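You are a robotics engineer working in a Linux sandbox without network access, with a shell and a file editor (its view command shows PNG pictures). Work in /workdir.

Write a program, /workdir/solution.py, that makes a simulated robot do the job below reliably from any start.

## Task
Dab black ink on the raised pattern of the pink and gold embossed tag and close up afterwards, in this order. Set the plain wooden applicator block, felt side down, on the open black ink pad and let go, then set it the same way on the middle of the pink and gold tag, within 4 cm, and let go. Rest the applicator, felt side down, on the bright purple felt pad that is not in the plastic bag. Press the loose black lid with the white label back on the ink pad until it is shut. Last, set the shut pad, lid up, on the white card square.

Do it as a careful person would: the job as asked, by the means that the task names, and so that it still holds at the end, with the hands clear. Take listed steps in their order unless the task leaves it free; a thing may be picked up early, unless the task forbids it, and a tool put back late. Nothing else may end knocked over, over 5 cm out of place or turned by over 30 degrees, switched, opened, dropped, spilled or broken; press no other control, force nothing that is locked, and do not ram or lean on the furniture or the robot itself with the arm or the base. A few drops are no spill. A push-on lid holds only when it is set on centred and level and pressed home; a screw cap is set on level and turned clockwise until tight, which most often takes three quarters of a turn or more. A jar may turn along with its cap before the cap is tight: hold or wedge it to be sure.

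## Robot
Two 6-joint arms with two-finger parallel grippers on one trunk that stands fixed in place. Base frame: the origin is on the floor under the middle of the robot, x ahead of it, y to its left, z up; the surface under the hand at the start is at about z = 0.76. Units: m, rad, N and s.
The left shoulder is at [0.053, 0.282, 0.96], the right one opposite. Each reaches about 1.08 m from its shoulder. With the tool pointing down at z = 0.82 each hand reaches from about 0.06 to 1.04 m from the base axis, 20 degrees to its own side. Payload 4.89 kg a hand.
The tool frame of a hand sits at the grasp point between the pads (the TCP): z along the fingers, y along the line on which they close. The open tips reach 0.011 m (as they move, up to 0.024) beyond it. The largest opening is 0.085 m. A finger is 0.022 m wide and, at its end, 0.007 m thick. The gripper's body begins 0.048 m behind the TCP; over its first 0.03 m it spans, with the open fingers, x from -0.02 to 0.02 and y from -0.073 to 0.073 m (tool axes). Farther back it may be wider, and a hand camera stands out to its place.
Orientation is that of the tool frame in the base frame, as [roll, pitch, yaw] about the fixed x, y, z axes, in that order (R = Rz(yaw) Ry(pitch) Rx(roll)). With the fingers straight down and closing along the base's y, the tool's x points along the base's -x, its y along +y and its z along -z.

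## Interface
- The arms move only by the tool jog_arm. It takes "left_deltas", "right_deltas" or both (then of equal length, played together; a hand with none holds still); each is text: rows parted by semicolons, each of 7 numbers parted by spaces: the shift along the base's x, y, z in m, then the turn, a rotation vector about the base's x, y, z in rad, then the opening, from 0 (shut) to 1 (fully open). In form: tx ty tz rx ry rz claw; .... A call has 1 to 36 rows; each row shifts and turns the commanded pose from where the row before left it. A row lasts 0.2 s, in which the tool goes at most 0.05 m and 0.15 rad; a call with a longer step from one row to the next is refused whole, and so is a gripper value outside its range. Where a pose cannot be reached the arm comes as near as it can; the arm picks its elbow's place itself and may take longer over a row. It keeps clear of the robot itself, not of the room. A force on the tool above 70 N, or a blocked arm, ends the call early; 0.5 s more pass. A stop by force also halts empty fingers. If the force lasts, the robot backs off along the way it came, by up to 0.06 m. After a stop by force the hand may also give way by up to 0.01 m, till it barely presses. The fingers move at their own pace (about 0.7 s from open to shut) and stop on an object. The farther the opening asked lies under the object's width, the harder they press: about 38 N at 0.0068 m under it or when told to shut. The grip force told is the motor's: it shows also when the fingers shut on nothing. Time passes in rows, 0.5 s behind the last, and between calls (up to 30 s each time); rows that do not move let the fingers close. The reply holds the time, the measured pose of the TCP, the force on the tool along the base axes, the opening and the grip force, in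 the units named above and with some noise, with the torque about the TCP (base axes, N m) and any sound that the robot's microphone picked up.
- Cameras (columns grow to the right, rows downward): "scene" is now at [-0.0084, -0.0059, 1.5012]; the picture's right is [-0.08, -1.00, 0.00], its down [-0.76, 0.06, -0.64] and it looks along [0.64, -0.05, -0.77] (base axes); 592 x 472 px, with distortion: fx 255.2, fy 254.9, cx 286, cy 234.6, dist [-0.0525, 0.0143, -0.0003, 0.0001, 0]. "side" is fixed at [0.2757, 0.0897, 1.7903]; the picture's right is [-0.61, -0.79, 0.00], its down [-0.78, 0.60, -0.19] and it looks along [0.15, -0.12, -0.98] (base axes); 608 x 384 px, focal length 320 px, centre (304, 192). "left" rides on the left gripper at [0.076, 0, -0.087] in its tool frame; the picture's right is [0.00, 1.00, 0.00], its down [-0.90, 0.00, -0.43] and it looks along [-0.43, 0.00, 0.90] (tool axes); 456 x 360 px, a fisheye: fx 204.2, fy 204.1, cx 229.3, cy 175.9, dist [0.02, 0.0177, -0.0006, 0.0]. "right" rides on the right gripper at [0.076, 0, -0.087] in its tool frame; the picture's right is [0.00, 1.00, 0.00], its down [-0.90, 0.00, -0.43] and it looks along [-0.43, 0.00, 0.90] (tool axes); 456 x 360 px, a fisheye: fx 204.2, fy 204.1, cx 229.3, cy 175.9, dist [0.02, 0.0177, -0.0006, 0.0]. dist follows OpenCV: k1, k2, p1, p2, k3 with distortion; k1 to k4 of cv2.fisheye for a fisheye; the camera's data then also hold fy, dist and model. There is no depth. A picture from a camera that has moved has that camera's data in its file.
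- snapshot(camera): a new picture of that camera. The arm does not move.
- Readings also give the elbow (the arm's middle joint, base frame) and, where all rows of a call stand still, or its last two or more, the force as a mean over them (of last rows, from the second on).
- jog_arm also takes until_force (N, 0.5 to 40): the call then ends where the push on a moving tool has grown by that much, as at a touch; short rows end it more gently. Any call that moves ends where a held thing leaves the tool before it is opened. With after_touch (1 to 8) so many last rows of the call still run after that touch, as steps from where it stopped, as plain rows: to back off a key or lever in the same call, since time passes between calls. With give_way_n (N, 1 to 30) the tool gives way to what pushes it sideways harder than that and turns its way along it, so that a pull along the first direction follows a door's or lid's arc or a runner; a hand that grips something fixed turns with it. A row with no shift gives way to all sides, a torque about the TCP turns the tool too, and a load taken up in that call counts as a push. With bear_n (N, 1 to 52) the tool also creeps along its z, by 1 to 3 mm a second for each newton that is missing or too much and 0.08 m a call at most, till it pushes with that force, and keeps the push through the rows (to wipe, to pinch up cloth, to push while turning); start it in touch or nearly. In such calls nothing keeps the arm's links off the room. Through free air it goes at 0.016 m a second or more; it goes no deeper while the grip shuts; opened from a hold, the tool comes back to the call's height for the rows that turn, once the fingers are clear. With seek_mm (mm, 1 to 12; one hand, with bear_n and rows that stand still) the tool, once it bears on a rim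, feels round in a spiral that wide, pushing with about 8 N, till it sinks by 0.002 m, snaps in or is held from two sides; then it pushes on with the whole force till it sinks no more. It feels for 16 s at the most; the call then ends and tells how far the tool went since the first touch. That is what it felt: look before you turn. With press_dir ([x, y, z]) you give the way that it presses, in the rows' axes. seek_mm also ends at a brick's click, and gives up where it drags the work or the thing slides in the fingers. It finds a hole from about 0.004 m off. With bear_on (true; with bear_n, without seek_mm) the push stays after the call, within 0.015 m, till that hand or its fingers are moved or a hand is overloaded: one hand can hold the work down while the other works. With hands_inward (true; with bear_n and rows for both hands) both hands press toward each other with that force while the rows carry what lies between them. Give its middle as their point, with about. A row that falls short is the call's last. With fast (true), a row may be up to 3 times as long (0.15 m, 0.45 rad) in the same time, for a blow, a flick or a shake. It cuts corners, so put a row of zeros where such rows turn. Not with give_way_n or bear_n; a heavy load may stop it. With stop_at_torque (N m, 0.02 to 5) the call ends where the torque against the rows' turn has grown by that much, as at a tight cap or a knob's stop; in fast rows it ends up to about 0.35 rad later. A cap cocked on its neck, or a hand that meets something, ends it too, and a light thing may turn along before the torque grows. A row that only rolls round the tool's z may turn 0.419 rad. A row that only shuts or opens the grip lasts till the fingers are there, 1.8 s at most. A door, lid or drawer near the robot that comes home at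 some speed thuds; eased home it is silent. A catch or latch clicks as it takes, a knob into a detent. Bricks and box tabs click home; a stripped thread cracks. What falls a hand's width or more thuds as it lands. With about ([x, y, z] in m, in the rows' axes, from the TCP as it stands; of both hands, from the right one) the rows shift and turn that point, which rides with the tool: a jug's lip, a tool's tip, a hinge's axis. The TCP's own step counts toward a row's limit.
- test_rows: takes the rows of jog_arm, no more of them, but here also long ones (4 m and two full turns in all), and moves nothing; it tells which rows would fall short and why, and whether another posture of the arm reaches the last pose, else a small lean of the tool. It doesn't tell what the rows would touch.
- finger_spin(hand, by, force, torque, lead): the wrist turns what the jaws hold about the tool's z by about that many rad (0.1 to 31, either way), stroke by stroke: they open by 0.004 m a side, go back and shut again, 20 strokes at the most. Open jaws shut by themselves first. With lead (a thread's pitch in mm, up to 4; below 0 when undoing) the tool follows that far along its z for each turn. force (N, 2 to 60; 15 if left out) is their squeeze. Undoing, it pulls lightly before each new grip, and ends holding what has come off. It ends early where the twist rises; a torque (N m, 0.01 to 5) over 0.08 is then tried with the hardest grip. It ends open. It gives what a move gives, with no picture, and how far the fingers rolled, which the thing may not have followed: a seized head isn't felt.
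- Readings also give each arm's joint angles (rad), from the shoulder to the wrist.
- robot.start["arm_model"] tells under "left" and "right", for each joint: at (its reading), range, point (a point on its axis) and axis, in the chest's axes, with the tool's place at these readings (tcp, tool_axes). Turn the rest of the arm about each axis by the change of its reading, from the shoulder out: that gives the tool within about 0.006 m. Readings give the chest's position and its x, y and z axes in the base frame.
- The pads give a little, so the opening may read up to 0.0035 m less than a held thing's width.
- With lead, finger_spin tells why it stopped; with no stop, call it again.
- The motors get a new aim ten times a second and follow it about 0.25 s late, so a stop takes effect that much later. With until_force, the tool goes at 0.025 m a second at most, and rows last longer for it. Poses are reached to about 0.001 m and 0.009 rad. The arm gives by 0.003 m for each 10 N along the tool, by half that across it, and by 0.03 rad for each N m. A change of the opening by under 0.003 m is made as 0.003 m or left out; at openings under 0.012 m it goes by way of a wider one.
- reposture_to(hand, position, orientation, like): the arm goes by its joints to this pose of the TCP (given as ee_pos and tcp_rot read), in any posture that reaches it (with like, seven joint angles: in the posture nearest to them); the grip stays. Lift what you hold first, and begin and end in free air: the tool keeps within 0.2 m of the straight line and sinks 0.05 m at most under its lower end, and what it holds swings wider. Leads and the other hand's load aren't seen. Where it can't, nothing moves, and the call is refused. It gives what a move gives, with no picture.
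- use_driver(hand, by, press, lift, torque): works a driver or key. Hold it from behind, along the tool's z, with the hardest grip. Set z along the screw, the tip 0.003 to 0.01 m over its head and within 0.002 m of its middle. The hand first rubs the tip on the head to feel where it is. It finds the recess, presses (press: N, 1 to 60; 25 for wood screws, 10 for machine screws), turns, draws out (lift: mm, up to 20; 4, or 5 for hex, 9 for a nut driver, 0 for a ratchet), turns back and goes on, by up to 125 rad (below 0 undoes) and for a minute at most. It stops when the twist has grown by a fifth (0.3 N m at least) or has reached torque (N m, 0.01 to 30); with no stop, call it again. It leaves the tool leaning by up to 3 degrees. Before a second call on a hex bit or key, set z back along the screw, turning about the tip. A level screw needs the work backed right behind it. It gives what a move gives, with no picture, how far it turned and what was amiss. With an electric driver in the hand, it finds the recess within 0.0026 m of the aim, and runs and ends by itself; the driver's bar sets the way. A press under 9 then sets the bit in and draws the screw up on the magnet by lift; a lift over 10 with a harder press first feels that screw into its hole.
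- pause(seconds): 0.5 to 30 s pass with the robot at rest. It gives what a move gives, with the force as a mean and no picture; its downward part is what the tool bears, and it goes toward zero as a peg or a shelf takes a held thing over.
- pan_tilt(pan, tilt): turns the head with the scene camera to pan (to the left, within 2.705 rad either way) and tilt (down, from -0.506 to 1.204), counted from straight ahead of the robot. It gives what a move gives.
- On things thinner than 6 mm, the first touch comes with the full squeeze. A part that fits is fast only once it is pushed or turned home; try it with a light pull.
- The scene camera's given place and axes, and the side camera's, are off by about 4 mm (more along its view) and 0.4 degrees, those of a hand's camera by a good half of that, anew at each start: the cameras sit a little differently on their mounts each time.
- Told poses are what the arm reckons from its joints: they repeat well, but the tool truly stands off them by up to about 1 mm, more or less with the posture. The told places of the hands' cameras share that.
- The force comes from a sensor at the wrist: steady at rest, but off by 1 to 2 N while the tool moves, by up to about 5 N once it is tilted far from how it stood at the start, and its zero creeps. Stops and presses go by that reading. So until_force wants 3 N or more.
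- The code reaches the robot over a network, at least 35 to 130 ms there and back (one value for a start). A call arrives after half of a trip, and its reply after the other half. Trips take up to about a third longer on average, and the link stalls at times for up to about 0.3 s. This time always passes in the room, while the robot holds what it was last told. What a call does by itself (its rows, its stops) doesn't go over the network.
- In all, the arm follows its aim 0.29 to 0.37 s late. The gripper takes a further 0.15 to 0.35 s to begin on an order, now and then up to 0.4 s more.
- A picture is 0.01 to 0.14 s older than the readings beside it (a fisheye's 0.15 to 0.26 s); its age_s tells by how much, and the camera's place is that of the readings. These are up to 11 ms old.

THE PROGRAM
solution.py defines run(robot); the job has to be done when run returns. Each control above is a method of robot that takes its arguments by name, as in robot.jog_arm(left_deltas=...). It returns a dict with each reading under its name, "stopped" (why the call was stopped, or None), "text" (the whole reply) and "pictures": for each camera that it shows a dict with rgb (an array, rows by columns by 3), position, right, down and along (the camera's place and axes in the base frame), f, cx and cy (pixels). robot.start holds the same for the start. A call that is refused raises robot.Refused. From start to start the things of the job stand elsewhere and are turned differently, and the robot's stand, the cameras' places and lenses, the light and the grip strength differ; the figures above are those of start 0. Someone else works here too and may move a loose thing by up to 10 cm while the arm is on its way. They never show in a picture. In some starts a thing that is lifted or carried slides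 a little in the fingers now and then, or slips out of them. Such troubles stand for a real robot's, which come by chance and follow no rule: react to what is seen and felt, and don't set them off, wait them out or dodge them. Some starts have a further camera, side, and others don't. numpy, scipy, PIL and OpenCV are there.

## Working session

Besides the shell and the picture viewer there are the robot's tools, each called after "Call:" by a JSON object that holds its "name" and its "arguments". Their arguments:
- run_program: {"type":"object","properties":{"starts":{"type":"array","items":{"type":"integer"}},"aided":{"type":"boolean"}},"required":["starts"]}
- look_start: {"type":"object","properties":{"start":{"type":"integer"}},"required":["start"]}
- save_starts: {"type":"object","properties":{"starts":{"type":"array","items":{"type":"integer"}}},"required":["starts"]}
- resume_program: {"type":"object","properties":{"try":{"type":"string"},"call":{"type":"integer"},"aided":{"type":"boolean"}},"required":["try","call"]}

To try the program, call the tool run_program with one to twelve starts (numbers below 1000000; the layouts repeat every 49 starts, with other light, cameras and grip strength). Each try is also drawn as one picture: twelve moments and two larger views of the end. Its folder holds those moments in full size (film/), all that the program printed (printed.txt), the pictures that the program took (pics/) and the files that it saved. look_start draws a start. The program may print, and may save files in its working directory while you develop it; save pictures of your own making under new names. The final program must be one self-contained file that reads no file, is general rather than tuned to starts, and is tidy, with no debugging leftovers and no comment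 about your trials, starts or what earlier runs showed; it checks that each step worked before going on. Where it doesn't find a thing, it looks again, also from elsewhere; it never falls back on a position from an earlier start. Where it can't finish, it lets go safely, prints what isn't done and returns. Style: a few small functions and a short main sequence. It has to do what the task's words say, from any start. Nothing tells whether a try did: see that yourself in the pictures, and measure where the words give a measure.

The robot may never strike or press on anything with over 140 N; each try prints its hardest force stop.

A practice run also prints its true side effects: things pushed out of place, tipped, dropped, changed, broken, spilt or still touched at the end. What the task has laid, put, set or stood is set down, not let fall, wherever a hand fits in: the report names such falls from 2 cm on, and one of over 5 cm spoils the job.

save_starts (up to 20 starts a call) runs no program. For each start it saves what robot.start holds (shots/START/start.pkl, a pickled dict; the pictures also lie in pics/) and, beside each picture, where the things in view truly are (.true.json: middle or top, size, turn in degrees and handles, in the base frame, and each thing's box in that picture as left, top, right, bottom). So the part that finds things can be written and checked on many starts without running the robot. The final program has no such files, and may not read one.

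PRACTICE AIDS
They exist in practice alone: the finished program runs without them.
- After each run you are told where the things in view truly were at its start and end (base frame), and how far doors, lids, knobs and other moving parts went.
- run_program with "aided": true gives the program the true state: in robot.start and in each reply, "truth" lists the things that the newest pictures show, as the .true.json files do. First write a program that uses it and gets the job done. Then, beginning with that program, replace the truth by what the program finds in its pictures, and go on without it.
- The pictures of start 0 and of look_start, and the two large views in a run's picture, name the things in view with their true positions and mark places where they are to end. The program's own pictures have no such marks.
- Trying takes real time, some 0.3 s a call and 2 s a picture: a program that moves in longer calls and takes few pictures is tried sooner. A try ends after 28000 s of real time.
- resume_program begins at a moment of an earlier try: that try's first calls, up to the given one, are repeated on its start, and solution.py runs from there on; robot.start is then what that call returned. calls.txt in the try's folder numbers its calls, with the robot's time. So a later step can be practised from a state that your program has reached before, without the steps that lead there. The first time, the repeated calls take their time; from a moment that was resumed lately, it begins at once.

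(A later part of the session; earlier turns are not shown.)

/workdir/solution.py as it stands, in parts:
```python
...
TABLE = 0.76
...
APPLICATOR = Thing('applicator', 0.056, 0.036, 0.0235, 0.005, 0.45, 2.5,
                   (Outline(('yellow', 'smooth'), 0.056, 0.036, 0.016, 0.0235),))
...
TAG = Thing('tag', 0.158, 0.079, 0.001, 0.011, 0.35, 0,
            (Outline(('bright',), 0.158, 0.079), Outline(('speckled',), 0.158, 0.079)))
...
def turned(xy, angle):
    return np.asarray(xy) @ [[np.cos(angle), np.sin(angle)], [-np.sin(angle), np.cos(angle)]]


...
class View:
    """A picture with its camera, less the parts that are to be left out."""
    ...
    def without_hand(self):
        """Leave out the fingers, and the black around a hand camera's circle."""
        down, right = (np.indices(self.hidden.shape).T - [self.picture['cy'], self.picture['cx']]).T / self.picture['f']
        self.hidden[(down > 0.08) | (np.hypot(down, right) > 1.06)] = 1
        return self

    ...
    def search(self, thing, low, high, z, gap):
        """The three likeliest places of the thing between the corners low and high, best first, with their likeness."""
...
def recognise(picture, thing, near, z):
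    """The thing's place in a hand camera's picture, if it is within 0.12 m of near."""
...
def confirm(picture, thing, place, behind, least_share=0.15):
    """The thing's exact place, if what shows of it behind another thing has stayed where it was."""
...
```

Call:
{"name": "run_program", "arguments": {"starts": [274,275,276,277,278,279,280,281,282,283,284,285]}}

```text
start 274: the program ran to its end; ended at 263 s after 109 calls; force stops 0; side effects: none; picture: runs/061_start274/film.png
truly, at the start (base frame, m): wooden ink applicator middle [0.674, 0.142, 0.773], turned 124.0 degrees; black ink pad middle [0.636, -0.233, 0.768], turned 93.0 degrees; inked embossed tag middle [0.434, 0.346, 0.761], turned -116.0 degrees; purple felt pad middle [0.916, 0.074, 0.761], its own corners [[0.891, 0.081, 0.761], [0.916, 0.053, 0.761], [0.936, 0.063, 0.761], [0.918, 0.097, 0.761]], 100% lying open; white mount board square middle [0.361, -0.19, 0.761], turned 151.0 degrees; fluted lid middle [0.671, 0.289, 0.78], turned -120.0 degrees; embossing powder jar middle [0.671, 0.289, 0.771], turned -120.0 degrees; foil tape roll middle [0.756, 0.347, 0.768], turned -90.0 degrees; green felt pad middle [0.794, 0.285, 0.77], its own corners [[0.773, 0.295, 0.766], [0.789, 0.263, 0.771], [0.813, 0.273, 0.774], [0.801, 0.307, 0.77]], 100% lying open; tan felt pad middle [0.79, 0.287, 0.767], its own corners [[0.772, 0.303, 0.763], [0.784, 0.266, 0.768], [0.807, 0.273, 0.771], [0.799, 0.309, 0.766]], 100% lying open; magenta felt pad middle [0.807, 0.309, 0.765], its own corners [[0.798, 0.322, 0.762], [0.785, 0.302, 0.762], [0.817, 0.294, 0.767], [0.829, 0.316, 0.768]], 100% lying open; clean felt pad middle [0.802, 0.279, 0.767], its own corners [[0.792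, 0.293, 0.764], [0.789, 0.264, 0.766], [0.812, 0.264, 0.769], [0.817, 0.294, 0.769]], 100% lying open; clean felt pad middle [0.795, 0.277, 0.763], its own corners [[0.785, 0.298, 0.762], [0.771, 0.276, 0.764], [0.805, 0.256, 0.765], [0.82, 0.278, 0.762]], 100% lying open; clear plastic bag middle [0.843, 0.31, 0.766]; press lever middle [0.868, -0.435, 0.997], turned to -0.0 degrees (shut 0.0, open 80.0); pink felt pad middle [0.836, 0.309, 0.762], its own corners [[0.814, 0.318, 0.762], [0.819, 0.293, 0.762], [0.857, 0.3, 0.762], [0.854, 0.326, 0.763]], 100% lying open
truly, at the end (base frame, m): wooden ink applicator middle [0.917, 0.071, 0.776], turned 129.0 degrees; black ink pad middle [0.358, -0.188, 0.77], turned 62.0 degrees; inked embossed tag middle [0.434, 0.346, 0.761], turned -116.0 degrees; purple felt pad middle [0.916, 0.074, 0.761], its own corners [[0.891, 0.081, 0.761], [0.916, 0.053, 0.761], [0.936, 0.063, 0.761], [0.918, 0.097, 0.761]], 100% lying open; white mount board square middle [0.361, -0.19, 0.761], turned 151.0 degrees; ink pad lid middle [0.358, -0.188, 0.777], turned -118.0 degrees; fluted lid middle [0.671, 0.289, 0.78], turned -120.0 degrees
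truly, parts that move: press lever turns from 0 (shut) to 80 (open) degrees: -0 at the start, -0 to -0 on the way, -0 at the end; upper die slides from 0 (shut) to 38 (open) mm: -0 at the start, -0 to -0 on the way, -0 at the end; heat tool switch slides from 0 (shut) to 10 (open) mm: 0 at the start, 0 to 0 on the way, 0 at the end

start 275: the program ran to its end; ended at 225 s after 100 calls; force stops 0; side effects: none; picture: runs/061_start275/film.png
truly, at the start (base frame, m): wooden ink applicator middle [0.986, 0.068, 0.773], turned -84.0 degrees; black ink pad middle [0.629, -0.256, 0.768], turned 119.0 degrees; inked embossed tag middle [0.498, 0.313, 0.761], turned 172.0 degrees; purple felt pad middle [0.916, 0.074, 0.761], its own corners [[0.891, 0.081, 0.761], [0.916, 0.053, 0.761], [0.936, 0.063, 0.761], [0.918, 0.097, 0.761]], 100% lying open; white mount board square middle [0.438, -0.184, 0.761], turned -24.0 degrees; upper die middle [0.812, -0.435, 0.848], slid to -0.0 (shut 0.0, open 0.038); press lever middle [0.868, -0.435, 0.997], turned to -0.0 degrees (shut 0.0, open 80.0); fluted lid middle [0.671, 0.289, 0.78], turned -120.0 degrees; embossing powder jar middle [0.671, 0.289, 0.771], turned -120.0 degrees; embossing press middle [0.82, -0.435, 0.837], turned -90.0 degrees; smooth foil tag middle [0.83, -0.261, 0.761], turned -94.0 degrees; embossed silver tag middle [0.805, -0.149, 0.761], turned -82.0 degrees; ink pad lid middle [0.47, -0.05, 0.766], turned -90.0 degrees; foil tape roll middle [0.756, 0.347, 0.768], turned -90.0 degrees; stained craft sheet middle [0.748, 0.075, 0.76], its own corners [[0.602, 0.176, 0.76], [0.616, -0.044, 0.76], [0.894, -0.026, 0.76], [0.88, 0.194, 0.76]], 100% lying open; green felt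 pad middle [0.794, 0.285, 0.77], its own corners [[0.773, 0.295, 0.766], [0.789, 0.263, 0.771], [0.813, 0.273, 0.774], [0.801, 0.307, 0.77]], 100% lying open
truly, at the end (base frame, m): wooden ink applicator middle [0.919, 0.074, 0.776], turned -51.0 degrees; black ink pad middle [0.442, -0.185, 0.77], turned -115.0 degrees; inked embossed tag middle [0.498, 0.314, 0.761], turned 172.0 degrees; purple felt pad middle [0.916, 0.074, 0.761], its own corners [[0.891, 0.081, 0.761], [0.916, 0.053, 0.761], [0.936, 0.063, 0.761], [0.918, 0.097, 0.761]], 100% lying open; white mount board square middle [0.438, -0.184, 0.761], turned -24.0 degrees; ink pad lid middle [0.442, -0.185, 0.777], turned -115.0 degrees; fluted lid middle [0.671, 0.289, 0.78], turned -120.0 degrees
truly, parts that move: upper die slides from 0 (shut) to 38 (open) mm: -0 at the start, -0 to -0 on the way, -0 at the end; press lever turns from 0 (shut) to 80 (open) degrees: -0 at the start, -0 to -0 on the way, -0 at the end; heat tool switch slides from 0 (shut) to 10 (open) mm: 0 at the start, 0 to 0 on the way, 0 at the end

start 276: the program ran to its end; ended at 388 s after 168 calls; force stops 0; side effects: none; picture: runs/061_start276/film.png
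truly, at the start (base frame, m): wooden ink applicator middle [0.77, 0.178, 0.773], turned -35.0 degrees; black ink pad middle [0.641, 0.012, 0.768], turned 15.0 degrees; inked embossed tag middle [0.378, 0.231, 0.761], turned -19.0 degrees; purple felt pad middle [0.916, 0.174, 0.761], its own corners [[0.891, 0.181, 0.761], [0.916, 0.153, 0.761], [0.936, 0.163, 0.761], [0.918, 0.197, 0.761]], 100% lying open; white mount board square middle [0.532, -0.25, 0.761], turned -133.0 degrees; press lever middle [0.868, -0.335, 0.997], turned to -0.0 degrees (shut 0.0, open 80.0); upper die middle [0.812, -0.335, 0.848], slid to -0.0 (shut 0.0, open 0.038); fluted lid middle [0.671, 0.389, 0.78], turned -120.0 degrees; embossing powder jar middle [0.671, 0.389, 0.771], turned -120.0 degrees; embossing press middle [0.82, -0.335, 0.837], turned -90.0 degrees; ink pad lid middle [0.47, 0.05, 0.766], turned -90.0 degrees; stained craft sheet middle [0.748, 0.175, 0.761], its own corners [[0.602, 0.276, 0.76], [0.616, 0.056, 0.76], [0.894, 0.074, 0.76], [0.88, 0.294, 0.76]], 100% lying open; smooth foil tag middle [0.83, -0.161, 0.761], turned -94.0 degrees; green felt pad middle [0.794, 0.385, 0.77], its own corners [[0.773, 0.395, 0.766], [0.789, 0.363, 0.771], [0.814, 0.373, 0.774], [0.801, 0.407, 0.77]], 100% lying open; foil tape roll middle [0.756, 0.447, 0.768], turned -90.0 degrees; clean felt pad middle [0.795, 0.377, 0.763], its own corners [[0.785, 0.398, 0.762], [0.771, 0.376, 0.764], [0.805, 0.356, 0.765], [0.82, 0.378, 0.762]], 100% lying open
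truly, at the end (base frame, m): wooden ink applicator middle [0.914, 0.168, 0.776], turned -53.0 degrees; black ink pad middle [0.532, -0.251, 0.77], turned 46.0 degrees; inked embossed tag middle [0.378, 0.231, 0.761], turned -18.0 degrees; purple felt pad middle [0.916, 0.175, 0.761], its own corners [[0.891, 0.183, 0.761], [0.915, 0.153, 0.761], [0.935, 0.163, 0.761], [0.918, 0.197, 0.761]], 100% lying open; white mount board square middle [0.532, -0.25, 0.761], turned -133.0 degrees; ink pad lid middle [0.532, -0.251, 0.777], turned -133.0 degrees; fluted lid middle [0.671, 0.389, 0.78], turned -120.0 degrees; embossing powder jar middle [0.671, 0.389, 0.771], turned -120.0 degrees
truly, parts that move: press lever turns from 0 (shut) to 80 (open) degrees: -0 at the start, -0 to -0 on the way, -0 at the end; upper die slides from 0 (shut) to 38 (open) mm: -0 at the start, -0 to -0 on the way, -0 at the end; heat tool switch slides from 0 (shut) to 10 (open) mm: 0 at the start, 0 to 0 on the way, 0 at the end
Could not shut the ink pad: stopped in row 12 (right hand): the held thing left the tool; the commanded pose is now the measured one

start 277: the program ran to its end; ended at 372 s after 159 calls; force stops 0; side effects: none; picture: runs/061_start277/film.png
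truly, at the start (base frame, m): wooden ink applicator middle [0.693, 0.194, 0.773], turned 6.0 degrees; black ink pad middle [0.596, -0.069, 0.768], turned 25.0 degrees; inked embossed tag middle [0.468, 0.207, 0.761], turned -63.0 degrees; purple felt pad middle [0.916, 0.174, 0.761], its own corners [[0.891, 0.181, 0.761], [0.916, 0.153, 0.761], [0.936, 0.163, 0.761], [0.918, 0.197, 0.761]], 100% lying open; white mount board square middle [0.494, -0.23, 0.761], turned -75.0 degrees; ink pad lid middle [0.47, 0.05, 0.766], turned -90.0 degrees; fluted lid middle [0.671, 0.389, 0.78], turned -120.0 degrees; embossing powder jar middle [0.671, 0.389, 0.771], turned -120.0 degrees; stained craft sheet middle [0.748, 0.175, 0.761], its own corners [[0.602, 0.276, 0.76], [0.616, 0.056, 0.76], [0.894, 0.074, 0.76], [0.88, 0.294, 0.76]], 100% lying open; upper die middle [0.812, -0.335, 0.848], slid to -0.0 (shut 0.0, open 0.038); embossed silver tag middle [0.805, -0.049, 0.761], turned -82.0 degrees; lamp head middle [0.785, 0.448, 1.303], turned to -0.0 degrees (shut -30.0, open 30.0); smooth foil tag middle [0.83, -0.161, 0.761], turned -94.0 degrees; green felt pad middle [0.794, 0.385, 0.77], its own corners [[0.773, 0.395, 0.766], [0.789, 0.363, 0.771], [0.814, 0.373, 0.774], [0.801, 0.407, 0.77]], 100% lying open; press lever middle [0.868, -0.335, 0.997], turned to -0.0 degrees (shut 0.0, open 80.0); clean felt pad middle [0.795, 0.377, 0.763], its own corners [[0.785, 0.398, 0.762], [0.771, 0.376, 0.764], [0.805, 0.356, 0.765], [0.82, 0.378, 0.762]], 100% lying open
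truly, at the end (base frame, m): wooden ink applicator middle [0.919, 0.171, 0.776], turned 129.0 degrees; black ink pad middle [0.493, -0.228, 0.77], turned 16.0 degrees; inked embossed tag middle [0.468, 0.207, 0.761], turned -63.0 degrees; purple felt pad middle [0.916, 0.175, 0.761], its own corners [[0.892, 0.183, 0.761], [0.916, 0.153, 0.761], [0.936, 0.163, 0.761], [0.919, 0.197, 0.764]], 100% lying open; white mount board square middle [0.494, -0.23, 0.761], turned -75.0 degrees; ink pad lid middle [0.493, -0.228, 0.777], turned -165.0 degrees; fluted lid middle [0.671, 0.389, 0.78], turned -120.0 degrees; embossing powder jar middle [0.671, 0.389, 0.771], turned -120.0 degrees
truly, parts that move: upper die slides from 0 (shut) to 38 (open) mm: -0 at the start, -0 to -0 on the way, -0 at the end; lamp head turns from -30 (shut) to 30 (open) degrees: -0 at the start, -0 to -0 on the way, -0 at the end; press lever turns from 0 (shut) to 80 (open) degrees: -0 at the start, -0 to -0 on the way, -0 at the end; heat tool switch slides from 0 (shut) to 10 (open) mm: 0 at the start, 0 to 0 on the way, 0 at the end
Could not shut the ink pad: stopped in row 7 (right hand): the held thing left the tool; the commanded pose is now the measured one
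Could not set the ink pad on the card: stopped in row 5 (right hand): the held thing left the tool; the commanded pose is now the measured one

start 278: the program ran to its end; ended at 315 s after 136 calls; force stops 0; side effects: none; picture: runs/061_start278/film.png
truly, at the start (base frame, m): wooden ink applicator middle [0.611, 0.132, 0.773], turned -101.0 degrees; black ink pad middle [0.561, -0.002, 0.768], turned -95.0 degrees; inked embossed tag middle [0.4, 0.396, 0.761], turned 111.0 degrees; purple felt pad middle [0.866, 0.174, 0.761], its own corners [[0.841, 0.181, 0.761], [0.866, 0.153, 0.761], [0.886, 0.163, 0.761], [0.868, 0.197, 0.761]], 100% lying open; white mount board square middle [0.482, -0.303, 0.761], turned -52.0 degrees; fluted lid middle [0.621, 0.389, 0.78], turned -120.0 degrees; embossing powder jar middle [0.621, 0.389, 0.771], turned -120.0 degrees; press lever middle [0.818, -0.335, 0.997], turned to -0.0 degrees (shut 0.0, open 80.0); lamp head middle [0.735, 0.448, 1.303], turned to -0.0 degrees (shut -30.0, open 30.0); upper die middle [0.762, -0.335, 0.848], slid to -0.0 (shut 0.0, open 0.038); foil tape roll middle [0.706, 0.447, 0.768], turned -90.0 degrees; green felt pad middle [0.744, 0.385, 0.77], its own corners [[0.723, 0.395, 0.766], [0.739, 0.363, 0.771], [0.764, 0.373, 0.774], [0.751, 0.407, 0.77]], 100% lying open; clean felt pad middle [0.745, 0.377, 0.763], its own corners [[0.735, 0.398, 0.762], [0.721, 0.376, 0.764], [0.755, 0.357, 0.765], [0.77, 0.378, 0.762]], 100% lying open; stained craft sheet middle [0.698, 0.175, 0.761], its own corners [[0.552, 0.276, 0.76], [0.566, 0.056, 0.762], [0.844, 0.074, 0.76], [0.83, 0.294, 0.76]], 100% lying open; magenta felt pad middle [0.757, 0.409, 0.765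], its own corners [[0.748, 0.422, 0.762], [0.735, 0.402, 0.762], [0.767, 0.394, 0.767], [0.779, 0.417, 0.768]], 100% lying open; ink pad lid middle [0.42, 0.05, 0.766], turned -90.0 degrees
truly, at the end (base frame, m): wooden ink applicator middle [0.867, 0.171, 0.776], turned -51.0 degrees; black ink pad middle [0.483, -0.305, 0.77], turned -142.0 degrees; inked embossed tag middle [0.401, 0.397, 0.761], turned 111.0 degrees; purple felt pad middle [0.866, 0.174, 0.761], its own corners [[0.841, 0.181, 0.761], [0.866, 0.153, 0.761], [0.886, 0.163, 0.761], [0.868, 0.197, 0.761]], 100% lying open; white mount board square middle [0.482, -0.303, 0.761], turned -52.0 degrees; ink pad lid middle [0.483, -0.305, 0.777], turned -142.0 degrees; fluted lid middle [0.621, 0.389, 0.78], turned -120.0 degrees; embossing powder jar middle [0.621, 0.389, 0.771], turned -120.0 degrees; foil tape roll middle [0.706, 0.447, 0.768], turned -90.0 degrees
truly, parts that move: press lever turns from 0 (shut) to 80 (open) degrees: -0 at the start, -0 to -0 on the way, -0 at the end; lamp head turns from -30 (shut) to 30 (open) degrees: -0 at the start, -0 to -0 on the way, -0 at the end; upper die slides from 0 (shut) to 38 (open) mm: -0 at the start, -0 to -0 on the way, -0 at the end
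Could not set the applicator on the tag: the tag has moved

start 279: the program ran to its end; ended at 252 s after 108 calls; force stops 0; side effects: none; picture: runs/061_start279/film.png
truly, at the start (base frame, m): wooden ink applicator middle [0.691, 0.156, 0.773], turned 13.0 degrees; black ink pad middle [0.611, -0.167, 0.768], turned -6.0 degrees; inked embossed tag middle [0.367, 0.292, 0.761], turned -67.0 degrees; purple felt pad middle [0.916, 0.124, 0.761], its own corners [[0.891, 0.131, 0.761], [0.916, 0.103, 0.761], [0.936, 0.113, 0.761], [0.918, 0.147, 0.761]], 100% lying open; white mount board square middle [0.366, -0.247, 0.761], turned -70.0 degrees; fluted lid middle [0.671, 0.339, 0.78], turned -120.0 degrees; embossing powder jar middle [0.671, 0.339, 0.771], turned -120.0 degrees; stained craft sheet middle [0.748, 0.125, 0.761], its own corners [[0.602, 0.226, 0.76], [0.616, 0.006, 0.76], [0.894, 0.024, 0.76], [0.88, 0.244, 0.76]], 100% lying open; green felt pad middle [0.794, 0.335, 0.77], its own corners [[0.773, 0.345, 0.766], [0.789, 0.313, 0.771], [0.814, 0.323, 0.774], [0.801, 0.357, 0.77]], 100% lying open; tan felt pad middle [0.79, 0.337, 0.767], its own corners [[0.772, 0.353, 0.763], [0.784, 0.316, 0.768], [0.807, 0.323, 0.771], [0.799, 0.359, 0.766]], 100% lying open; foil tape roll middle [0.756, 0.397, 0.768], turned -90.0 degrees; press lever middle [0.868, -0.385, 0.997], turned to -0.0 degrees (shut 0.0, open 80.0); clean felt pad middle [0.795, 0.327, 0.763], its own corners [[0.785, 0.348, 0.762], [0.771, 0.326, 0.764], [0.805, 0.306, 0.765], [0.82, 0.328, 0.762]], 100% lying open; clean felt pad middle [0.802, 0.329, 0.767], its own corners [[0.792, 0.343, 0.764], [0.789, 0.314, 0.766], [0.812, 0.314, 0.769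], [0.817, 0.344, 0.769]], 100% lying open; upper die middle [0.812, -0.385, 0.848], slid to -0.0 (shut 0.0, open 0.038); speckled grey felt pad middle [0.826, 0.245, 0.762], its own corners [[0.803, 0.261, 0.761], [0.804, 0.232, 0.762], [0.848, 0.23, 0.762], [0.848, 0.258, 0.761]], 100% lying open
truly, at the end (base frame, m): wooden ink applicator middle [0.916, 0.122, 0.776], turned -52.0 degrees; black ink pad middle [0.366, -0.246, 0.77], turned 20.0 degrees; inked embossed tag middle [0.367, 0.291, 0.761], turned -66.0 degrees; purple felt pad middle [0.916, 0.124, 0.761], its own corners [[0.891, 0.131, 0.761], [0.916, 0.103, 0.761], [0.936, 0.113, 0.761], [0.918, 0.147, 0.761]], 100% lying open; white mount board square middle [0.366, -0.247, 0.761], turned -70.0 degrees; ink pad lid middle [0.366, -0.246, 0.777], turned -160.0 degrees; fluted lid middle [0.671, 0.339, 0.78], turned -120.0 degrees; embossing powder jar middle [0.671, 0.339, 0.771], turned -120.0 degrees
truly, parts that move: press lever turns from 0 (shut) to 80 (open) degrees: -0 at the start, -0 to -0 on the way, -0 at the end; upper die slides from 0 (shut) to 38 (open) mm: -0 at the start, -0 to -0 on the way, -0 at the end; heat tool switch slides from 0 (shut) to 10 (open) mm: 0 at the start, 0 to 0 on the way, 0 at the end

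start 280: the program ran to its end; ended at 255 s after 106 calls; force stops 0; side effects: none; picture: runs/061_start280/film.png
truly, at the start (base frame, m): wooden ink applicator middle [0.751, 0.02, 0.773], turned 175.0 degrees; black ink pad middle [0.635, -0.179, 0.768], turned 99.0 degrees; inked embossed tag middle [0.452, 0.387, 0.761], turned -25.0 degrees; purple felt pad middle [0.916, 0.124, 0.761], its own corners [[0.891, 0.131, 0.761], [0.916, 0.103, 0.761], [0.936, 0.113, 0.761], [0.918, 0.147, 0.761]], 100% lying open; white mount board square middle [0.497, -0.296, 0.761], turned -144.0 degrees; press lever middle [0.868, -0.385, 0.997], turned to -0.0 degrees (shut 0.0, open 80.0); upper die middle [0.812, -0.385, 0.848], slid to -0.0 (shut 0.0, open 0.038); fluted lid middle [0.671, 0.339, 0.78], turned -120.0 degrees; embossing powder jar middle [0.671, 0.339, 0.771], turned -120.0 degrees; smooth foil tag middle [0.83, -0.211, 0.761], turned -94.0 degrees; stained craft sheet middle [0.748, 0.125, 0.76], its own corners [[0.602, 0.226, 0.76], [0.616, 0.006, 0.76], [0.894, 0.024, 0.76], [0.88, 0.244, 0.76]], 100% lying open; embossing press middle [0.82, -0.385, 0.837], turned -90.0 degrees; embossed silver tag middle [0.805, -0.099, 0.761], turned -82.0 degrees; green felt pad middle [0.794, 0.335, 0.77], its own corners [[0.773, 0.345, 0.766], [0.789, 0.313, 0.771], [0.814, 0.323, 0.774], [0.801, 0.357, 0.77]], 100% lying open; tan felt pad middle [0.79, 0.337, 0.767], its own corners [[0.772, 0.353, 0.763], [0.784, 0.316, 0.768], [0.807, 0.323, 0.771], [0.799, 0.359, 0.766]], 100% lying open; speckled grey felt pad middle [0.826, 0.245, 0.762], its own corners [[0.803, 0.261, 0.761], [0.804, 0.232, 0.762], [0.848, 0.229, 0.762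], [0.848, 0.258, 0.761]], 100% lying open
truly, at the end (base frame, m): wooden ink applicator middle [0.914, 0.121, 0.776], turned -52.0 degrees; black ink pad middle [0.497, -0.296, 0.77], turned 35.0 degrees; inked embossed tag middle [0.452, 0.386, 0.761], turned -25.0 degrees; purple felt pad middle [0.917, 0.124, 0.761], its own corners [[0.892, 0.132, 0.761], [0.916, 0.103, 0.761], [0.936, 0.113, 0.761], [0.918, 0.147, 0.761]], 100% lying open; white mount board square middle [0.497, -0.296, 0.761], turned -144.0 degrees; ink pad lid middle [0.497, -0.296, 0.777], turned -144.0 degrees; fluted lid middle [0.671, 0.339, 0.78], turned -120.0 degrees; embossing powder jar middle [0.671, 0.339, 0.771], turned -120.0 degrees
truly, parts that move: press lever turns from 0 (shut) to 80 (open) degrees: -0 at the start, -0 to -0 on the way, -0 at the end; upper die slides from 0 (shut) to 38 (open) mm: -0 at the start, -0 to -0 on the way, -0 at the end; heat tool switch slides from 0 (shut) to 10 (open) mm: 0 at the start, 0 to 0 on the way, 0 at the end

start 281: the program ran to its end; ended at 322 s after 131 calls; force stops 0; side effects: none; picture: runs/061_start281/film.png
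truly, at the start (base frame, m): wooden ink applicator middle [0.789, 0.101, 0.773], turned 157.0 degrees; black ink pad middle [0.575, -0.221, 0.768], turned -172.0 degrees; inked embossed tag middle [0.338, 0.142, 0.761], turned -3.0 degrees; purple felt pad middle [0.916, 0.124, 0.761], its own corners [[0.891, 0.131, 0.761], [0.916, 0.103, 0.761], [0.936, 0.113, 0.761], [0.918, 0.147, 0.761]], 100% lying open; white mount board square middle [0.472, -0.358, 0.761], turned -67.0 degrees; fluted lid middle [0.671, 0.339, 0.78], turned -120.0 degrees; stained craft sheet middle [0.748, 0.125, 0.761], its own corners [[0.602, 0.226, 0.76], [0.616, 0.006, 0.76], [0.894, 0.024, 0.76], [0.88, 0.244, 0.76]], 100% lying open; embossing powder jar middle [0.671, 0.339, 0.771], turned -120.0 degrees; speckled grey felt pad middle [0.826, 0.245, 0.762], its own corners [[0.803, 0.261, 0.761], [0.804, 0.232, 0.762], [0.848, 0.229, 0.762], [0.848, 0.258, 0.761]], 100% lying open; green felt pad middle [0.794, 0.335, 0.77], its own corners [[0.773, 0.345, 0.766], [0.789, 0.313, 0.771], [0.814, 0.323, 0.774], [0.801, 0.357, 0.77]], 100% lying open; black felt pad middle [0.844, 0.208, 0.762], its own corners [[0.825, 0.223, 0.762], [0.825, 0.195, 0.762], [0.861, 0.192, 0.762], [0.867, 0.222, 0.762]], 100% lying open; tan felt pad middle [0.79, 0.337, 0.767], its own corners [[0.772, 0.353, 0.763], [0.784, 0.316, 0.768], [0.807, 0.323, 0.771], [0.799, 0.359, 0.766]], 100% lying open; clean felt pad middle [0.802, 0.329, 0.767], its own corners [[0.792, 0.343, 0.764], [0.789, 0.314, 0.766], [0.812, 0.314, 0.769], [0.817, 0.344, 0.769]], 100% lying open; clean felt pad middle [0.795, 0.327, 0.763], its own corners [[0.785, 0.348, 0.762], [0.771, 0.326, 0.764], [0.805, 0.306, 0.765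], [0.82, 0.328, 0.762]], 100% lying open; bottle cap middle [0.911, 0.239, 0.814], turned -86.0 degrees; magenta felt pad middle [0.807, 0.359, 0.765], its own corners [[0.798, 0.372, 0.762], [0.785, 0.352, 0.762], [0.817, 0.344, 0.767], [0.829, 0.366, 0.768]], 100% lying open
truly, at the end (base frame, m): wooden ink applicator middle [0.919, 0.121, 0.776], turned -52.0 degrees; black ink pad middle [0.472, -0.358, 0.77], turned -156.0 degrees; inked embossed tag middle [0.338, 0.142, 0.761], turned -3.0 degrees; purple felt pad middle [0.916, 0.124, 0.761], its own corners [[0.891, 0.131, 0.761], [0.916, 0.103, 0.761], [0.936, 0.113, 0.761], [0.918, 0.147, 0.761]], 100% lying open; white mount board square middle [0.472, -0.358, 0.761], turned -67.0 degrees; ink pad lid middle [0.472, -0.358, 0.777], turned -157.0 degrees; fluted lid middle [0.671, 0.339, 0.78], turned -120.0 degrees; embossing powder jar middle [0.671, 0.339, 0.771], turned -120.0 degrees
truly, parts that move: press lever turns from 0 (shut) to 80 (open) degrees: -0 at the start, -0 to -0 on the way, -0 at the end; upper die slides from 0 (shut) to 38 (open) mm: -0 at the start, -0 to -0 on the way, -0 at the end; heat tool switch slides from 0 (shut) to 10 (open) mm: 0 at the start, 0 to 0 on the way, 0 at the end
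Could not set the ink pad on the card: stopped in row 5 (right hand): the held thing left the tool; the commanded pose is now the measured one

start 282: the program ran to its end; ended at 274 s after 109 calls; force stops 0; side effects: none; picture: runs/061_start282/film.png
truly, at the start (base frame, m): wooden ink applicator middle [0.861, 0.192, 0.773], turned 24.0 degrees; black ink pad middle [0.711, -0.101, 0.768], turned 92.0 degrees; inked embossed tag middle [0.493, 0.45, 0.761], turned -139.0 degrees; purple felt pad middle [0.966, 0.174, 0.761], its own corners [[0.941, 0.181, 0.761], [0.966, 0.153, 0.761], [0.986, 0.163, 0.761], [0.968, 0.197, 0.761]], 100% lying open; white mount board square middle [0.58, -0.121, 0.761], turned 62.0 degrees; fluted lid middle [0.721, 0.389, 0.78], turned -120.0 degrees; embossing powder jar middle [0.721, 0.389, 0.771], turned -120.0 degrees; foil tape roll middle [0.806, 0.447, 0.768], turned -90.0 degrees; lamp head middle [0.835, 0.447, 1.303], turned to -0.0 degrees (shut -30.0, open 30.0); green felt pad middle [0.844, 0.385, 0.77], its own corners [[0.823, 0.395, 0.766], [0.839, 0.363, 0.771], [0.864, 0.373, 0.774], [0.851, 0.407, 0.77]], 100% lying open; tan felt pad middle [0.84, 0.387, 0.767], its own corners [[0.822, 0.403, 0.763], [0.834, 0.366, 0.768], [0.857, 0.373, 0.771], [0.849, 0.409, 0.766]], 100% lying open; magenta felt pad middle [0.857, 0.409, 0.765], its own corners [[0.848, 0.422, 0.762], [0.835, 0.402, 0.762], [0.867, 0.394, 0.767], [0.879, 0.416, 0.768]], 100% lying open; ink pad lid middle [0.52, 0.05, 0.766], turned -90.0 degrees; clear plastic bag middle [0.893, 0.41, 0.766]; pink felt pad middle [0.886, 0.409, 0.762], its own corners [[0.864, 0.418, 0.762], [0.869, 0.393, 0.762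], [0.907, 0.4, 0.762], [0.904, 0.426, 0.763]], 100% lying open; violet felt pad middle [0.894, 0.391, 0.767], its own corners [[0.873, 0.406, 0.77], [0.87, 0.375, 0.767], [0.915, 0.375, 0.765], [0.918, 0.407, 0.768]], 100% lying open
truly, at the end (base frame, m): wooden ink applicator middle [0.969, 0.172, 0.776], turned -51.0 degrees; black ink pad middle [0.58, -0.121, 0.77], turned 62.0 degrees; inked embossed tag middle [0.493, 0.45, 0.761], turned -139.0 degrees; purple felt pad middle [0.966, 0.174, 0.761], its own corners [[0.941, 0.181, 0.761], [0.966, 0.153, 0.761], [0.986, 0.163, 0.761], [0.968, 0.197, 0.761]], 100% lying open; white mount board square middle [0.58, -0.121, 0.761], turned 62.0 degrees; fluted lid middle [0.721, 0.389, 0.78], turned -120.0 degrees; embossing powder jar middle [0.721, 0.389, 0.771], turned -120.0 degrees
truly, parts that move: lamp head turns from -30 (shut) to 30 (open) degrees: -0 at the start, -0 to -0 on the way, -0 at the end; press lever turns from 0 (shut) to 80 (open) degrees: -0 at the start, -0 to -0 on the way, -0 at the end; upper die slides from 0 (shut) to 38 (open) mm: -0 at the start, -0 to -0 on the way, -0 at the end; heat tool switch slides from 0 (shut) to 10 (open) mm: 0 at the start, 0 to 0 on the way, 0 at the end

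start 283: the program ran to its end; ended at 215 s after 102 calls; force stops 0; side effects: none; picture: runs/061_start283/film.png
truly, at the start (base frame, m): wooden ink applicator middle [0.933, 0.11, 0.773], turned 45.0 degrees; black ink pad middle [0.612, -0.078, 0.768], turned 120.0 degrees; inked embossed tag middle [0.338, 0.234, 0.761], turned -170.0 degrees; purple felt pad middle [0.866, 0.124, 0.761], its own corners [[0.841, 0.131, 0.761], [0.866, 0.103, 0.761], [0.886, 0.113, 0.761], [0.868, 0.147, 0.761]], 100% lying open; white mount board square middle [0.432, -0.298, 0.761], turned -106.0 degrees; fluted lid middle [0.621, 0.339, 0.78], turned -120.0 degrees; embossing powder jar middle [0.621, 0.339, 0.771], turned -120.0 degrees; lamp head middle [0.735, 0.398, 1.303], turned to -0.0 degrees (shut -30.0, open 30.0); green felt pad middle [0.744, 0.335, 0.77], its own corners [[0.723, 0.345, 0.766], [0.739, 0.313, 0.771], [0.764, 0.323, 0.774], [0.751, 0.357, 0.77]], 100% lying open; tan felt pad middle [0.74, 0.337, 0.767], its own corners [[0.722, 0.353, 0.763], [0.734, 0.316, 0.768], [0.757, 0.323, 0.771], [0.749, 0.359, 0.766]], 100% lying open; embossed silver tag middle [0.755, -0.099, 0.761], turned -82.0 degrees; foil tape roll middle [0.706, 0.397, 0.768], turned -90.0 degrees; clean felt pad middle [0.752, 0.329, 0.767], its own corners [[0.742, 0.343, 0.764], [0.739, 0.314, 0.766], [0.762, 0.314, 0.769], [0.767, 0.344, 0.769]], 100% lying open; clean felt pad middle [0.745, 0.327, 0.763], its own corners [[0.735, 0.348, 0.762], [0.721, 0.326, 0.764], [0.755, 0.307, 0.765], [0.77, 0.328, 0.762]], 100% lying open; press lever middle [0.818, -0.385, 0.997], turned to -0.0 degrees (shut 0.0, open 80.0); smooth foil tag middle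 [0.78, -0.211, 0.761], turned -94.0 degrees
truly, at the end (base frame, m): wooden ink applicator middle [0.867, 0.122, 0.776], turned 131.0 degrees; black ink pad middle [0.432, -0.3, 0.77], turned -16.0 degrees; inked embossed tag middle [0.338, 0.234, 0.761], turned -170.0 degrees; purple felt pad middle [0.866, 0.124, 0.761], its own corners [[0.841, 0.131, 0.761], [0.866, 0.103, 0.761], [0.886, 0.113, 0.761], [0.868, 0.147, 0.761]], 100% lying open; white mount board square middle [0.432, -0.298, 0.761], turned -106.0 degrees; ink pad lid middle [0.432, -0.3, 0.777], turned 164.0 degrees; fluted lid middle [0.621, 0.339, 0.78], turned -120.0 degrees; embossing powder jar middle [0.621, 0.339, 0.771], turned -120.0 degrees; foil tape roll middle [0.706, 0.397, 0.768], turned -90.0 degrees
truly, parts that move: lamp head turns from -30 (shut) to 30 (open) degrees: -0 at the start, -0 to -0 on the way, -0 at the end; press lever turns from 0 (shut) to 80 (open) degrees: -0 at the start, -0 to -0 on the way, -0 at the end; upper die slides from 0 (shut) to 38 (open) mm: -0 at the start, -0 to -0 on the way, -0 at the end

start 284: the program ran to its end; ended at 267 s after 121 calls; force stops 0; side effects: none; picture: runs/061_start284/film.png
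truly, at the start (base frame, m): wooden ink applicator middle [1.028, 0.043, 0.773], turned 165.0 degrees; black ink pad middle [0.557, -0.308, 0.768], turned -20.0 degrees; inked embossed tag middle [0.531, 0.356, 0.761], turned 50.0 degrees; purple felt pad middle [0.916, 0.074, 0.761], its own corners [[0.891, 0.081, 0.761], [0.916, 0.053, 0.761], [0.936, 0.063, 0.761], [0.918, 0.097, 0.761]], 100% lying open; white mount board square middle [0.359, -0.258, 0.761], turned 156.0 degrees; upper die middle [0.812, -0.435, 0.848], slid to -0.0 (shut 0.0, open 0.038); fluted lid middle [0.671, 0.289, 0.78], turned -120.0 degrees; embossing powder jar middle [0.671, 0.289, 0.771], turned -120.0 degrees; press lever middle [0.868, -0.435, 0.997], turned to -0.0 degrees (shut 0.0, open 80.0); ink pad lid middle [0.47, -0.05, 0.766], turned -90.0 degrees; embossing press middle [0.82, -0.435, 0.837], turned -90.0 degrees; smooth foil tag middle [0.83, -0.261, 0.761], turned -94.0 degrees; embossed silver tag middle [0.805, -0.149, 0.761], turned -82.0 degrees; stained craft sheet middle [0.748, 0.075, 0.76], its own corners [[0.602, 0.176, 0.76], [0.616, -0.044, 0.76], [0.894, -0.026, 0.76], [0.88, 0.194, 0.76]], 100% lying open; foil tape roll middle [0.756, 0.347, 0.768], turned -90.0 degrees; green felt pad middle [0.794, 0.285, 0.77], its own corners [[0.773, 0.295, 0.766], [0.789, 0.263, 0.771], [0.813, 0.273, 0.774], [0.801, 0.307, 0.77]], 100% lying open
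truly, at the end (base frame, m): wooden ink applicator middle [0.916, 0.069, 0.776], turned 128.0 degrees; black ink pad middle [0.359, -0.258, 0.77], turned 66.0 degrees; inked embossed tag middle [0.531, 0.356, 0.761], turned 50.0 degrees; purple felt pad middle [0.916, 0.074, 0.761], its own corners [[0.891, 0.081, 0.761], [0.916, 0.053, 0.761], [0.936, 0.063, 0.761], [0.918, 0.097, 0.761]], 100% lying open; white mount board square middle [0.359, -0.258, 0.761], turned 156.0 degrees; ink pad lid middle [0.359, -0.258, 0.777], turned -114.0 degrees; fluted lid middle [0.671, 0.289, 0.78], turned -120.0 degrees
truly, parts that move: upper die slides from 0 (shut) to 38 (open) mm: -0 at the start, -0 to -0 on the way, -0 at the end; press lever turns from 0 (shut) to 80 (open) degrees: -0 at the start, -0 to -0 on the way, -0 at the end
Could not set the ink pad on the card: stopped in row 8 (right hand): the held thing left the tool; the commanded pose is now the measured one

start 285: the program ran to its end; ended at 250 s after 107 calls; force stops 0; side effects: none; picture: runs/061_start285/film.png
truly, at the start (base frame, m): wooden ink applicator middle [0.697, -0.014, 0.773], turned 128.0 degrees; black ink pad middle [0.57, -0.159, 0.768], turned 91.0 degrees; inked embossed tag middle [0.375, 0.286, 0.761], turned -125.0 degrees; purple felt pad middle [0.866, 0.074, 0.761], its own corners [[0.841, 0.081, 0.761], [0.866, 0.053, 0.761], [0.886, 0.063, 0.761], [0.868, 0.097, 0.761]], 100% lying open; white mount board square middle [0.309, -0.326, 0.761], turned 42.0 degrees; fluted lid middle [0.621, 0.289, 0.78], turned -120.0 degrees; embossing powder jar middle [0.621, 0.289, 0.771], turned -120.0 degrees; green felt pad middle [0.744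, 0.285, 0.77], its own corners [[0.723, 0.295, 0.766], [0.739, 0.263, 0.771], [0.763, 0.273, 0.774], [0.751, 0.307, 0.77]], 100% lying open; tan felt pad middle [0.74, 0.287, 0.767], its own corners [[0.722, 0.303, 0.763], [0.734, 0.266, 0.768], [0.757, 0.273, 0.771], [0.749, 0.309, 0.766]], 100% lying open; clean felt pad middle [0.745, 0.277, 0.763], its own corners [[0.735, 0.298, 0.762], [0.721, 0.276, 0.764], [0.755, 0.257, 0.765], [0.77, 0.278, 0.762]], 100% lying open; foil tape roll middle [0.706, 0.347, 0.768], turned -90.0 degrees; stained craft sheet middle [0.698, 0.075, 0.76], its own corners [[0.552, 0.176, 0.76], [0.566, -0.044, 0.76], [0.844, -0.026, 0.76], [0.83, 0.194, 0.76]], 100% lying open; speckled grey felt pad middle [0.776, 0.195, 0.762], its own corners [[0.753, 0.211, 0.761], [0.754, 0.182, 0.762], [0.798, 0.179, 0.762], [0.798, 0.208, 0.761]], 100% lying open; magenta felt pad middle [0.757, 0.309, 0.765], its own corners [[0.748, 0.322, 0.762], [0.735, 0.302, 0.762], [0.767, 0.294, 0.767], [0.779, 0.317, 0.768]], 100% lying open; black felt pad middle [0.794, 0.158, 0.762], its own corners [[0.775, 0.173, 0.762], [0.775, 0.145, 0.762], [0.811, 0.142, 0.762], [0.817, 0.172, 0.762]], 100% lying open; clear plastic bag middle [0.793, 0.31, 0.766]
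truly, at the end (base frame, m): wooden ink applicator middle [0.866, 0.07, 0.776], turned 128.0 degrees; black ink pad middle [0.31, -0.327, 0.77], turned 42.0 degrees; inked embossed tag middle [0.375, 0.286, 0.761], turned -125.0 degrees; purple felt pad middle [0.866, 0.074, 0.761], its own corners [[0.841, 0.081, 0.761], [0.866, 0.053, 0.761], [0.886, 0.063, 0.761], [0.868, 0.097, 0.761]], 100% lying open; white mount board square middle [0.309, -0.326, 0.761], turned 42.0 degrees; ink pad lid middle [0.31, -0.327, 0.777], turned -138.0 degrees; fluted lid middle [0.621, 0.289, 0.78], turned -120.0 degrees; embossing powder jar middle [0.621, 0.289, 0.771], turned -120.0 degrees; upper die middle [0.762, -0.435, 0.848], slid to -0.0 (shut 0.0, open 0.038)
truly, parts that move: upper die slides from 0 (shut) to 38 (open) mm: -0 at the start, -0 to -0 on the way, -0 at the end; press lever turns from 0 (shut) to 80 (open) degrees: -0 at the start, -0 to -0 on the way, -0 at the end; heat tool switch slides from 0 (shut) to 10 (open) mm: 0 at the start, 0 to 0 on the way, 0 at the end
```

```bash
cd /workdir; ls runs/061_start278/pics | grep png | tr '\n' ' '; cat runs/061_start278/pics/008_left.json | head -c 900; echo; cat runs/061_start278/printed.txt | head -5; sed -n 1,70p runs/061_start278/calls.txt | tr '\n' ';'
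```

```text
000_left.png 000_right.png 000_scene.png 000_side.png 005_scene.png 008_left.png 012_right.png 014_right.png 035_right.png 042_right.png 047_left.png 049_left.png 056_left.png 064_left.png 077_scene.png 079_right.png 083_left.png 086_left.png 092_left.png 098_left.png 101_left.png 104_left.png 110_left.png 116_left.png 119_left.png 121_left.png 128_left.png 134_left.png 141_left.png 149_right.png 151_right.png 157_right.png 164_right.png 167_right.png {"position": [0.5557, 0.157, 0.9674], "right": [0.4681, 0.8837, -0.0011], "down": [0.7974, -0.4218, 0.4317], "along": [0.381, -0.2029, -0.902], "f": 204.2, "cx": 229.3, "cy": 175.9, "fy": 204.1, "dist": [0.02, 0.0177, -0.0006, 0.0], "model": "fisheye", "age_s": 0.185}
Could not set the applicator on the tag: the tag has moved
1 3.7 s jog_arm;2 7.3 s jog_arm;3 8.5 s pan_tilt;4 8.7 s snapshot;5 13.8 s jog_arm;6 14.0 s snapshot;7 18.6 s jog_arm;8 23.0 s jog_arm;9 23.1 s snapshot;10 25.6 s jog_arm;11 25.7 s snapshot;12 28.2 s jog_arm;13 30.1 s jog_arm;14 32.2 s jog_arm;15 34.0 s jog_arm;16 40.1 s jog_arm;17 43.8 s jog_arm;18 44.9 s jog_arm;19 52.9 s jog_arm;20 60.8 s jog_arm;21 68.8 s jog_arm;22 70.6 s jog_arm;23 75.9 s jog_arm;24 77.3 s jog_arm;25 77.4 s snapshot;26 78.6 s jog_arm;27 80.7 s jog_arm;28 82.1 s jog_arm;29 83.2 s jog_arm;30 84.6 s jog_arm;31 84.7 s snapshot;32 90.9 s jog_arm;33 96.0 s jog_arm;34 96.2 s snapshot;35 100.0 s jog_arm;36 100.1 s snapshot;37 102.5 s jog_arm;38 104.5 s jog_arm;39 106.7 s jog_arm;40 111.0 s jog_arm;41 111.2 s snapshot;42 112.2 s jog_arm;43 116.4 s jog_arm;44 117.8 s jog_arm;45 119.2 s jog_arm;46 120.3 s jog_arm;47 121.9 s jog_arm;48 122.0 s snapshot;49 124.7 s jog_arm;50 126.6 s jog_arm;51 128.6 s jog_arm;52 133.4 s jog_arm;53 135.7 s jog_arm;54 137.1 s jog_arm;55 138.2 s jog_arm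;56 143.9 s jog_arm;57 145.1 s pan_tilt;58 145.2 s snapshot;59 150.7 s jog_arm;60 150.8 s snapshot;61 156.0 s jog_arm;62 160.6 s jog_arm;63 160.7 s snapshot;64 164.7 s jog_arm;65 164.8 s snapshot;66 167.3 s jog_arm;67 169.2 s jog_arm;68 171.2 s jog_arm;69 175.6 s jog_arm;70 175.7 s snapshot;
```

```bash
cd /workdir; cat > dev/mont.py <<'EOF'
import sys,glob,os,cv2,numpy as np
def mont(files,out,cols=6,w=228):
    T=[]
    for f in files:
        im=cv2.imread(f); im=cv2.resize(im,(w,int(w*360/456)),interpolation=cv2.INTER_AREA)
        cv2.putText(im,f.split('start')[1].split('/')[0]+' '+os.path.basename(f)[:-4],(2,12),0,0.42,(0,255,255),1); T.append(im)
    while len(T)%cols: T.append(np.zeros_like(T[0]))
    cv2.imwrite(out,np.vstack([np.hstack(T[i:i+cols]) for i in range(0,len(T),cols)]))
if __name__=='__main__':
    fs=sorted(glob.glob('runs/%s/pics/*.png'%sys.argv[1])); a,b=int(sys.argv[2]),int(sys.argv[3])
    mont([f for f in fs if a<=int(os.path.basename(f)[:3])<=b],'dev/v.png',cols=int(sys.argv[4]),w=int(sys.argv[5]))
EOF
python3 dev/mont.py 061_start278 47 98 3 456
```

```text
(no output)
```

View /workdir/dev/v.png

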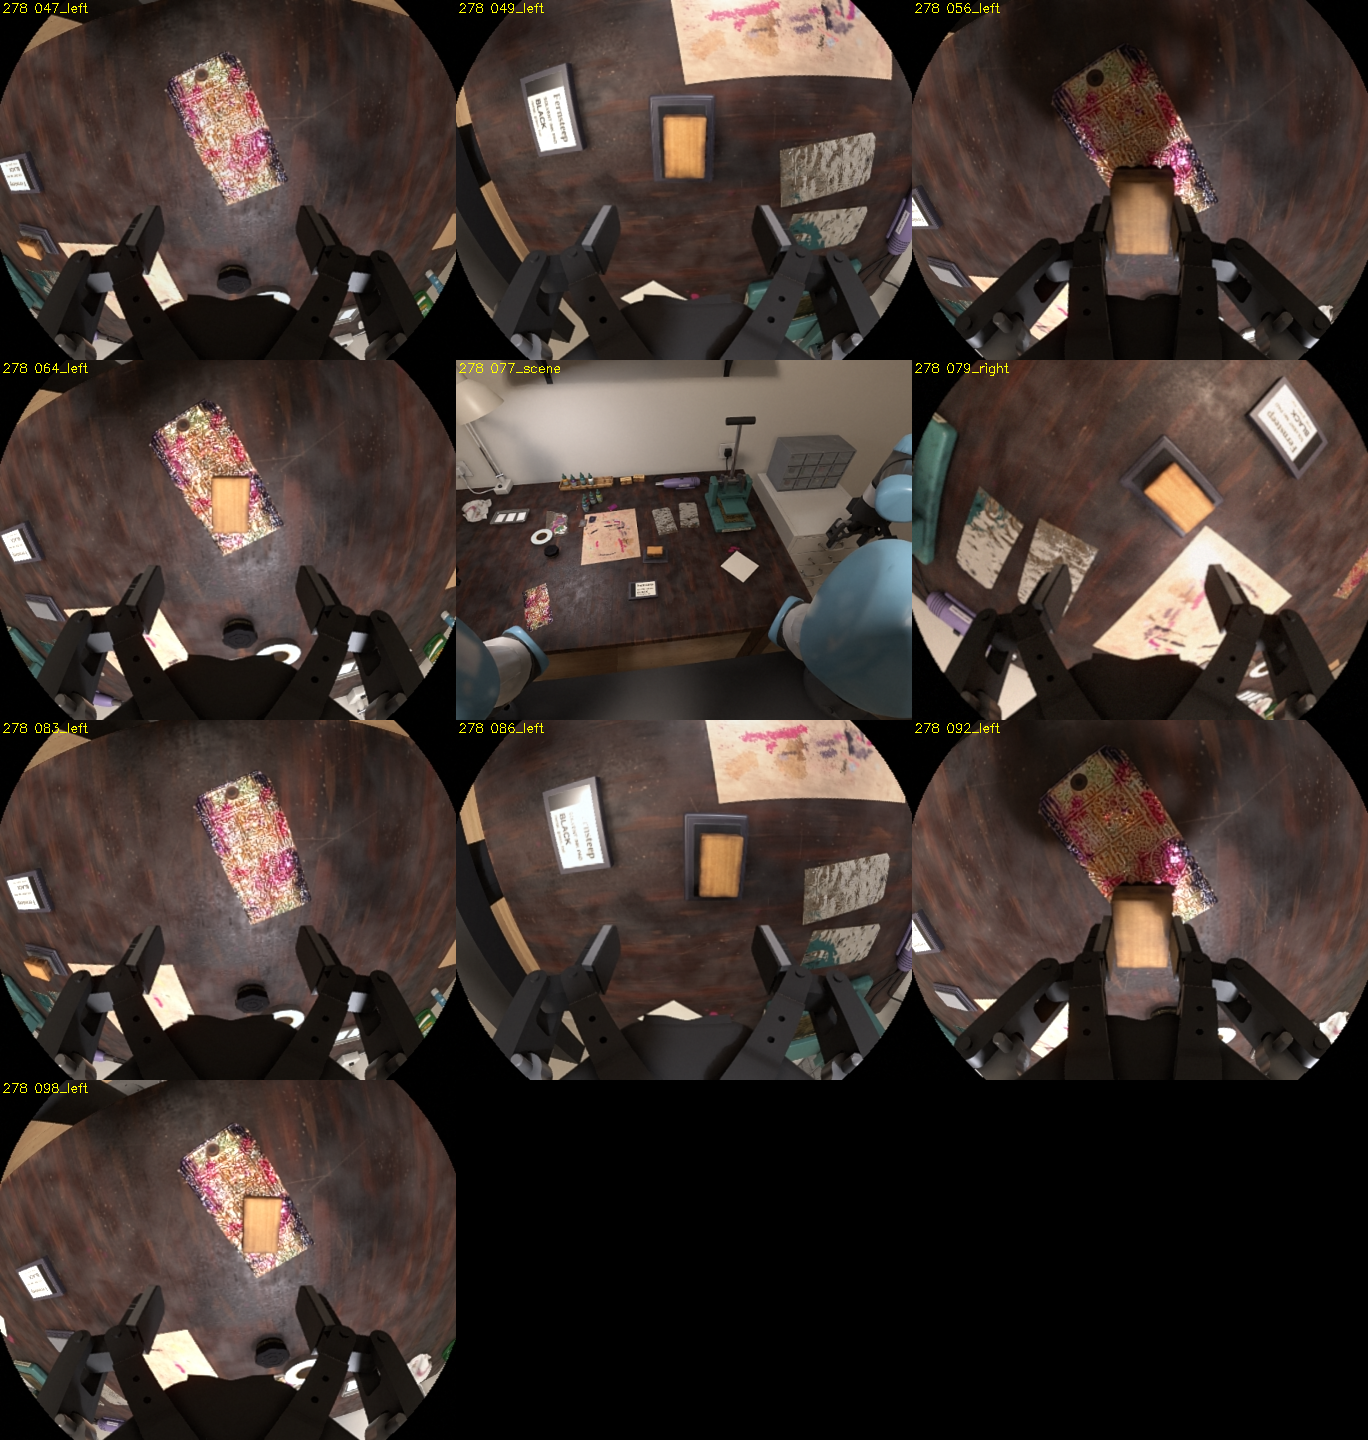

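```bash
cd /workdir; cat > dev/t_278.py <<'EOF'
import sys,json; sys.path.insert(0,'/workdir')
from solution import *
def load(f):
    p=json.load(open(f+'.json')); p['rgb']=cv2.imread(f+'.png')[:,:,::-1].copy(); return p
D='runs/061_start278/pics/'
t=recognise(load(D+'047_left'),TAG,np.array([0.4,0.396]),TABLE); print(t)
p=load(D+'056_left')
print('confirm',confirm(p,TAG,t,(APPLICATOR,np.r_[t[:2]+turned([0.025,0],np.arctan2(p['down'][1],p['down'][0])),0.795,np.arctan2(p['down'][1],p['down'][0])])))
for n in ('064_left','098_left'):
    p=load(D+n); a=recognise(p,APPLICATOR,t[:2],TABLE+0.001); print(n,a)
    print(recognise(p,TAG,t[:2],TABLE)); print(View(p).without_hand().search(TAG,t[:2]-0.12,t[:2]+0.12,TABLE,TAG.gap))
    print(confirm(p,TAG,t,(APPLICATOR,a),least_share=0))
EOF
python3 dev/t_278.py
```

```text
[0.40017035 0.39888036 0.76       0.36474853]
confirm [0.42175915 0.40680452 0.76       0.36474853]
064_left [0.42098037 0.40735069 0.761      2.97840095]
[0.40025241 0.39922171 0.76       0.37468143]
[(np.float64(0.6105460844658039), array([0.39743397, 0.39682041, 0.76      , 0.29717937])), (np.float64(0.11612181613842645), array([0.49782066, 0.46477973, 0.76      , 1.00118484])), (np.float64(0.009960494605669125), array([0.33044235, 0.36813747, 0.76      , 0.54761243]))]
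[0.40035909 0.39906247 0.76       0.36474853]
098_left [0.4169225  0.40281437 0.761      2.91694422]
[0.41704139 0.4024691  0.76       0.28856654]
[(np.float64(0.5786009687767286), array([0.40897991, 0.40031421, 0.76      , 0.24198283])), (np.float64(0.17582880664202902), array([0.36599821, 0.387912  , 0.76      , 0.37995984])), (np.float64(0.10920305301745734), array([0.50104135, 0.46314158, 0.76      , 0.91677989]))]
[0.39997009 0.3985291  0.76       0.36474853]
```

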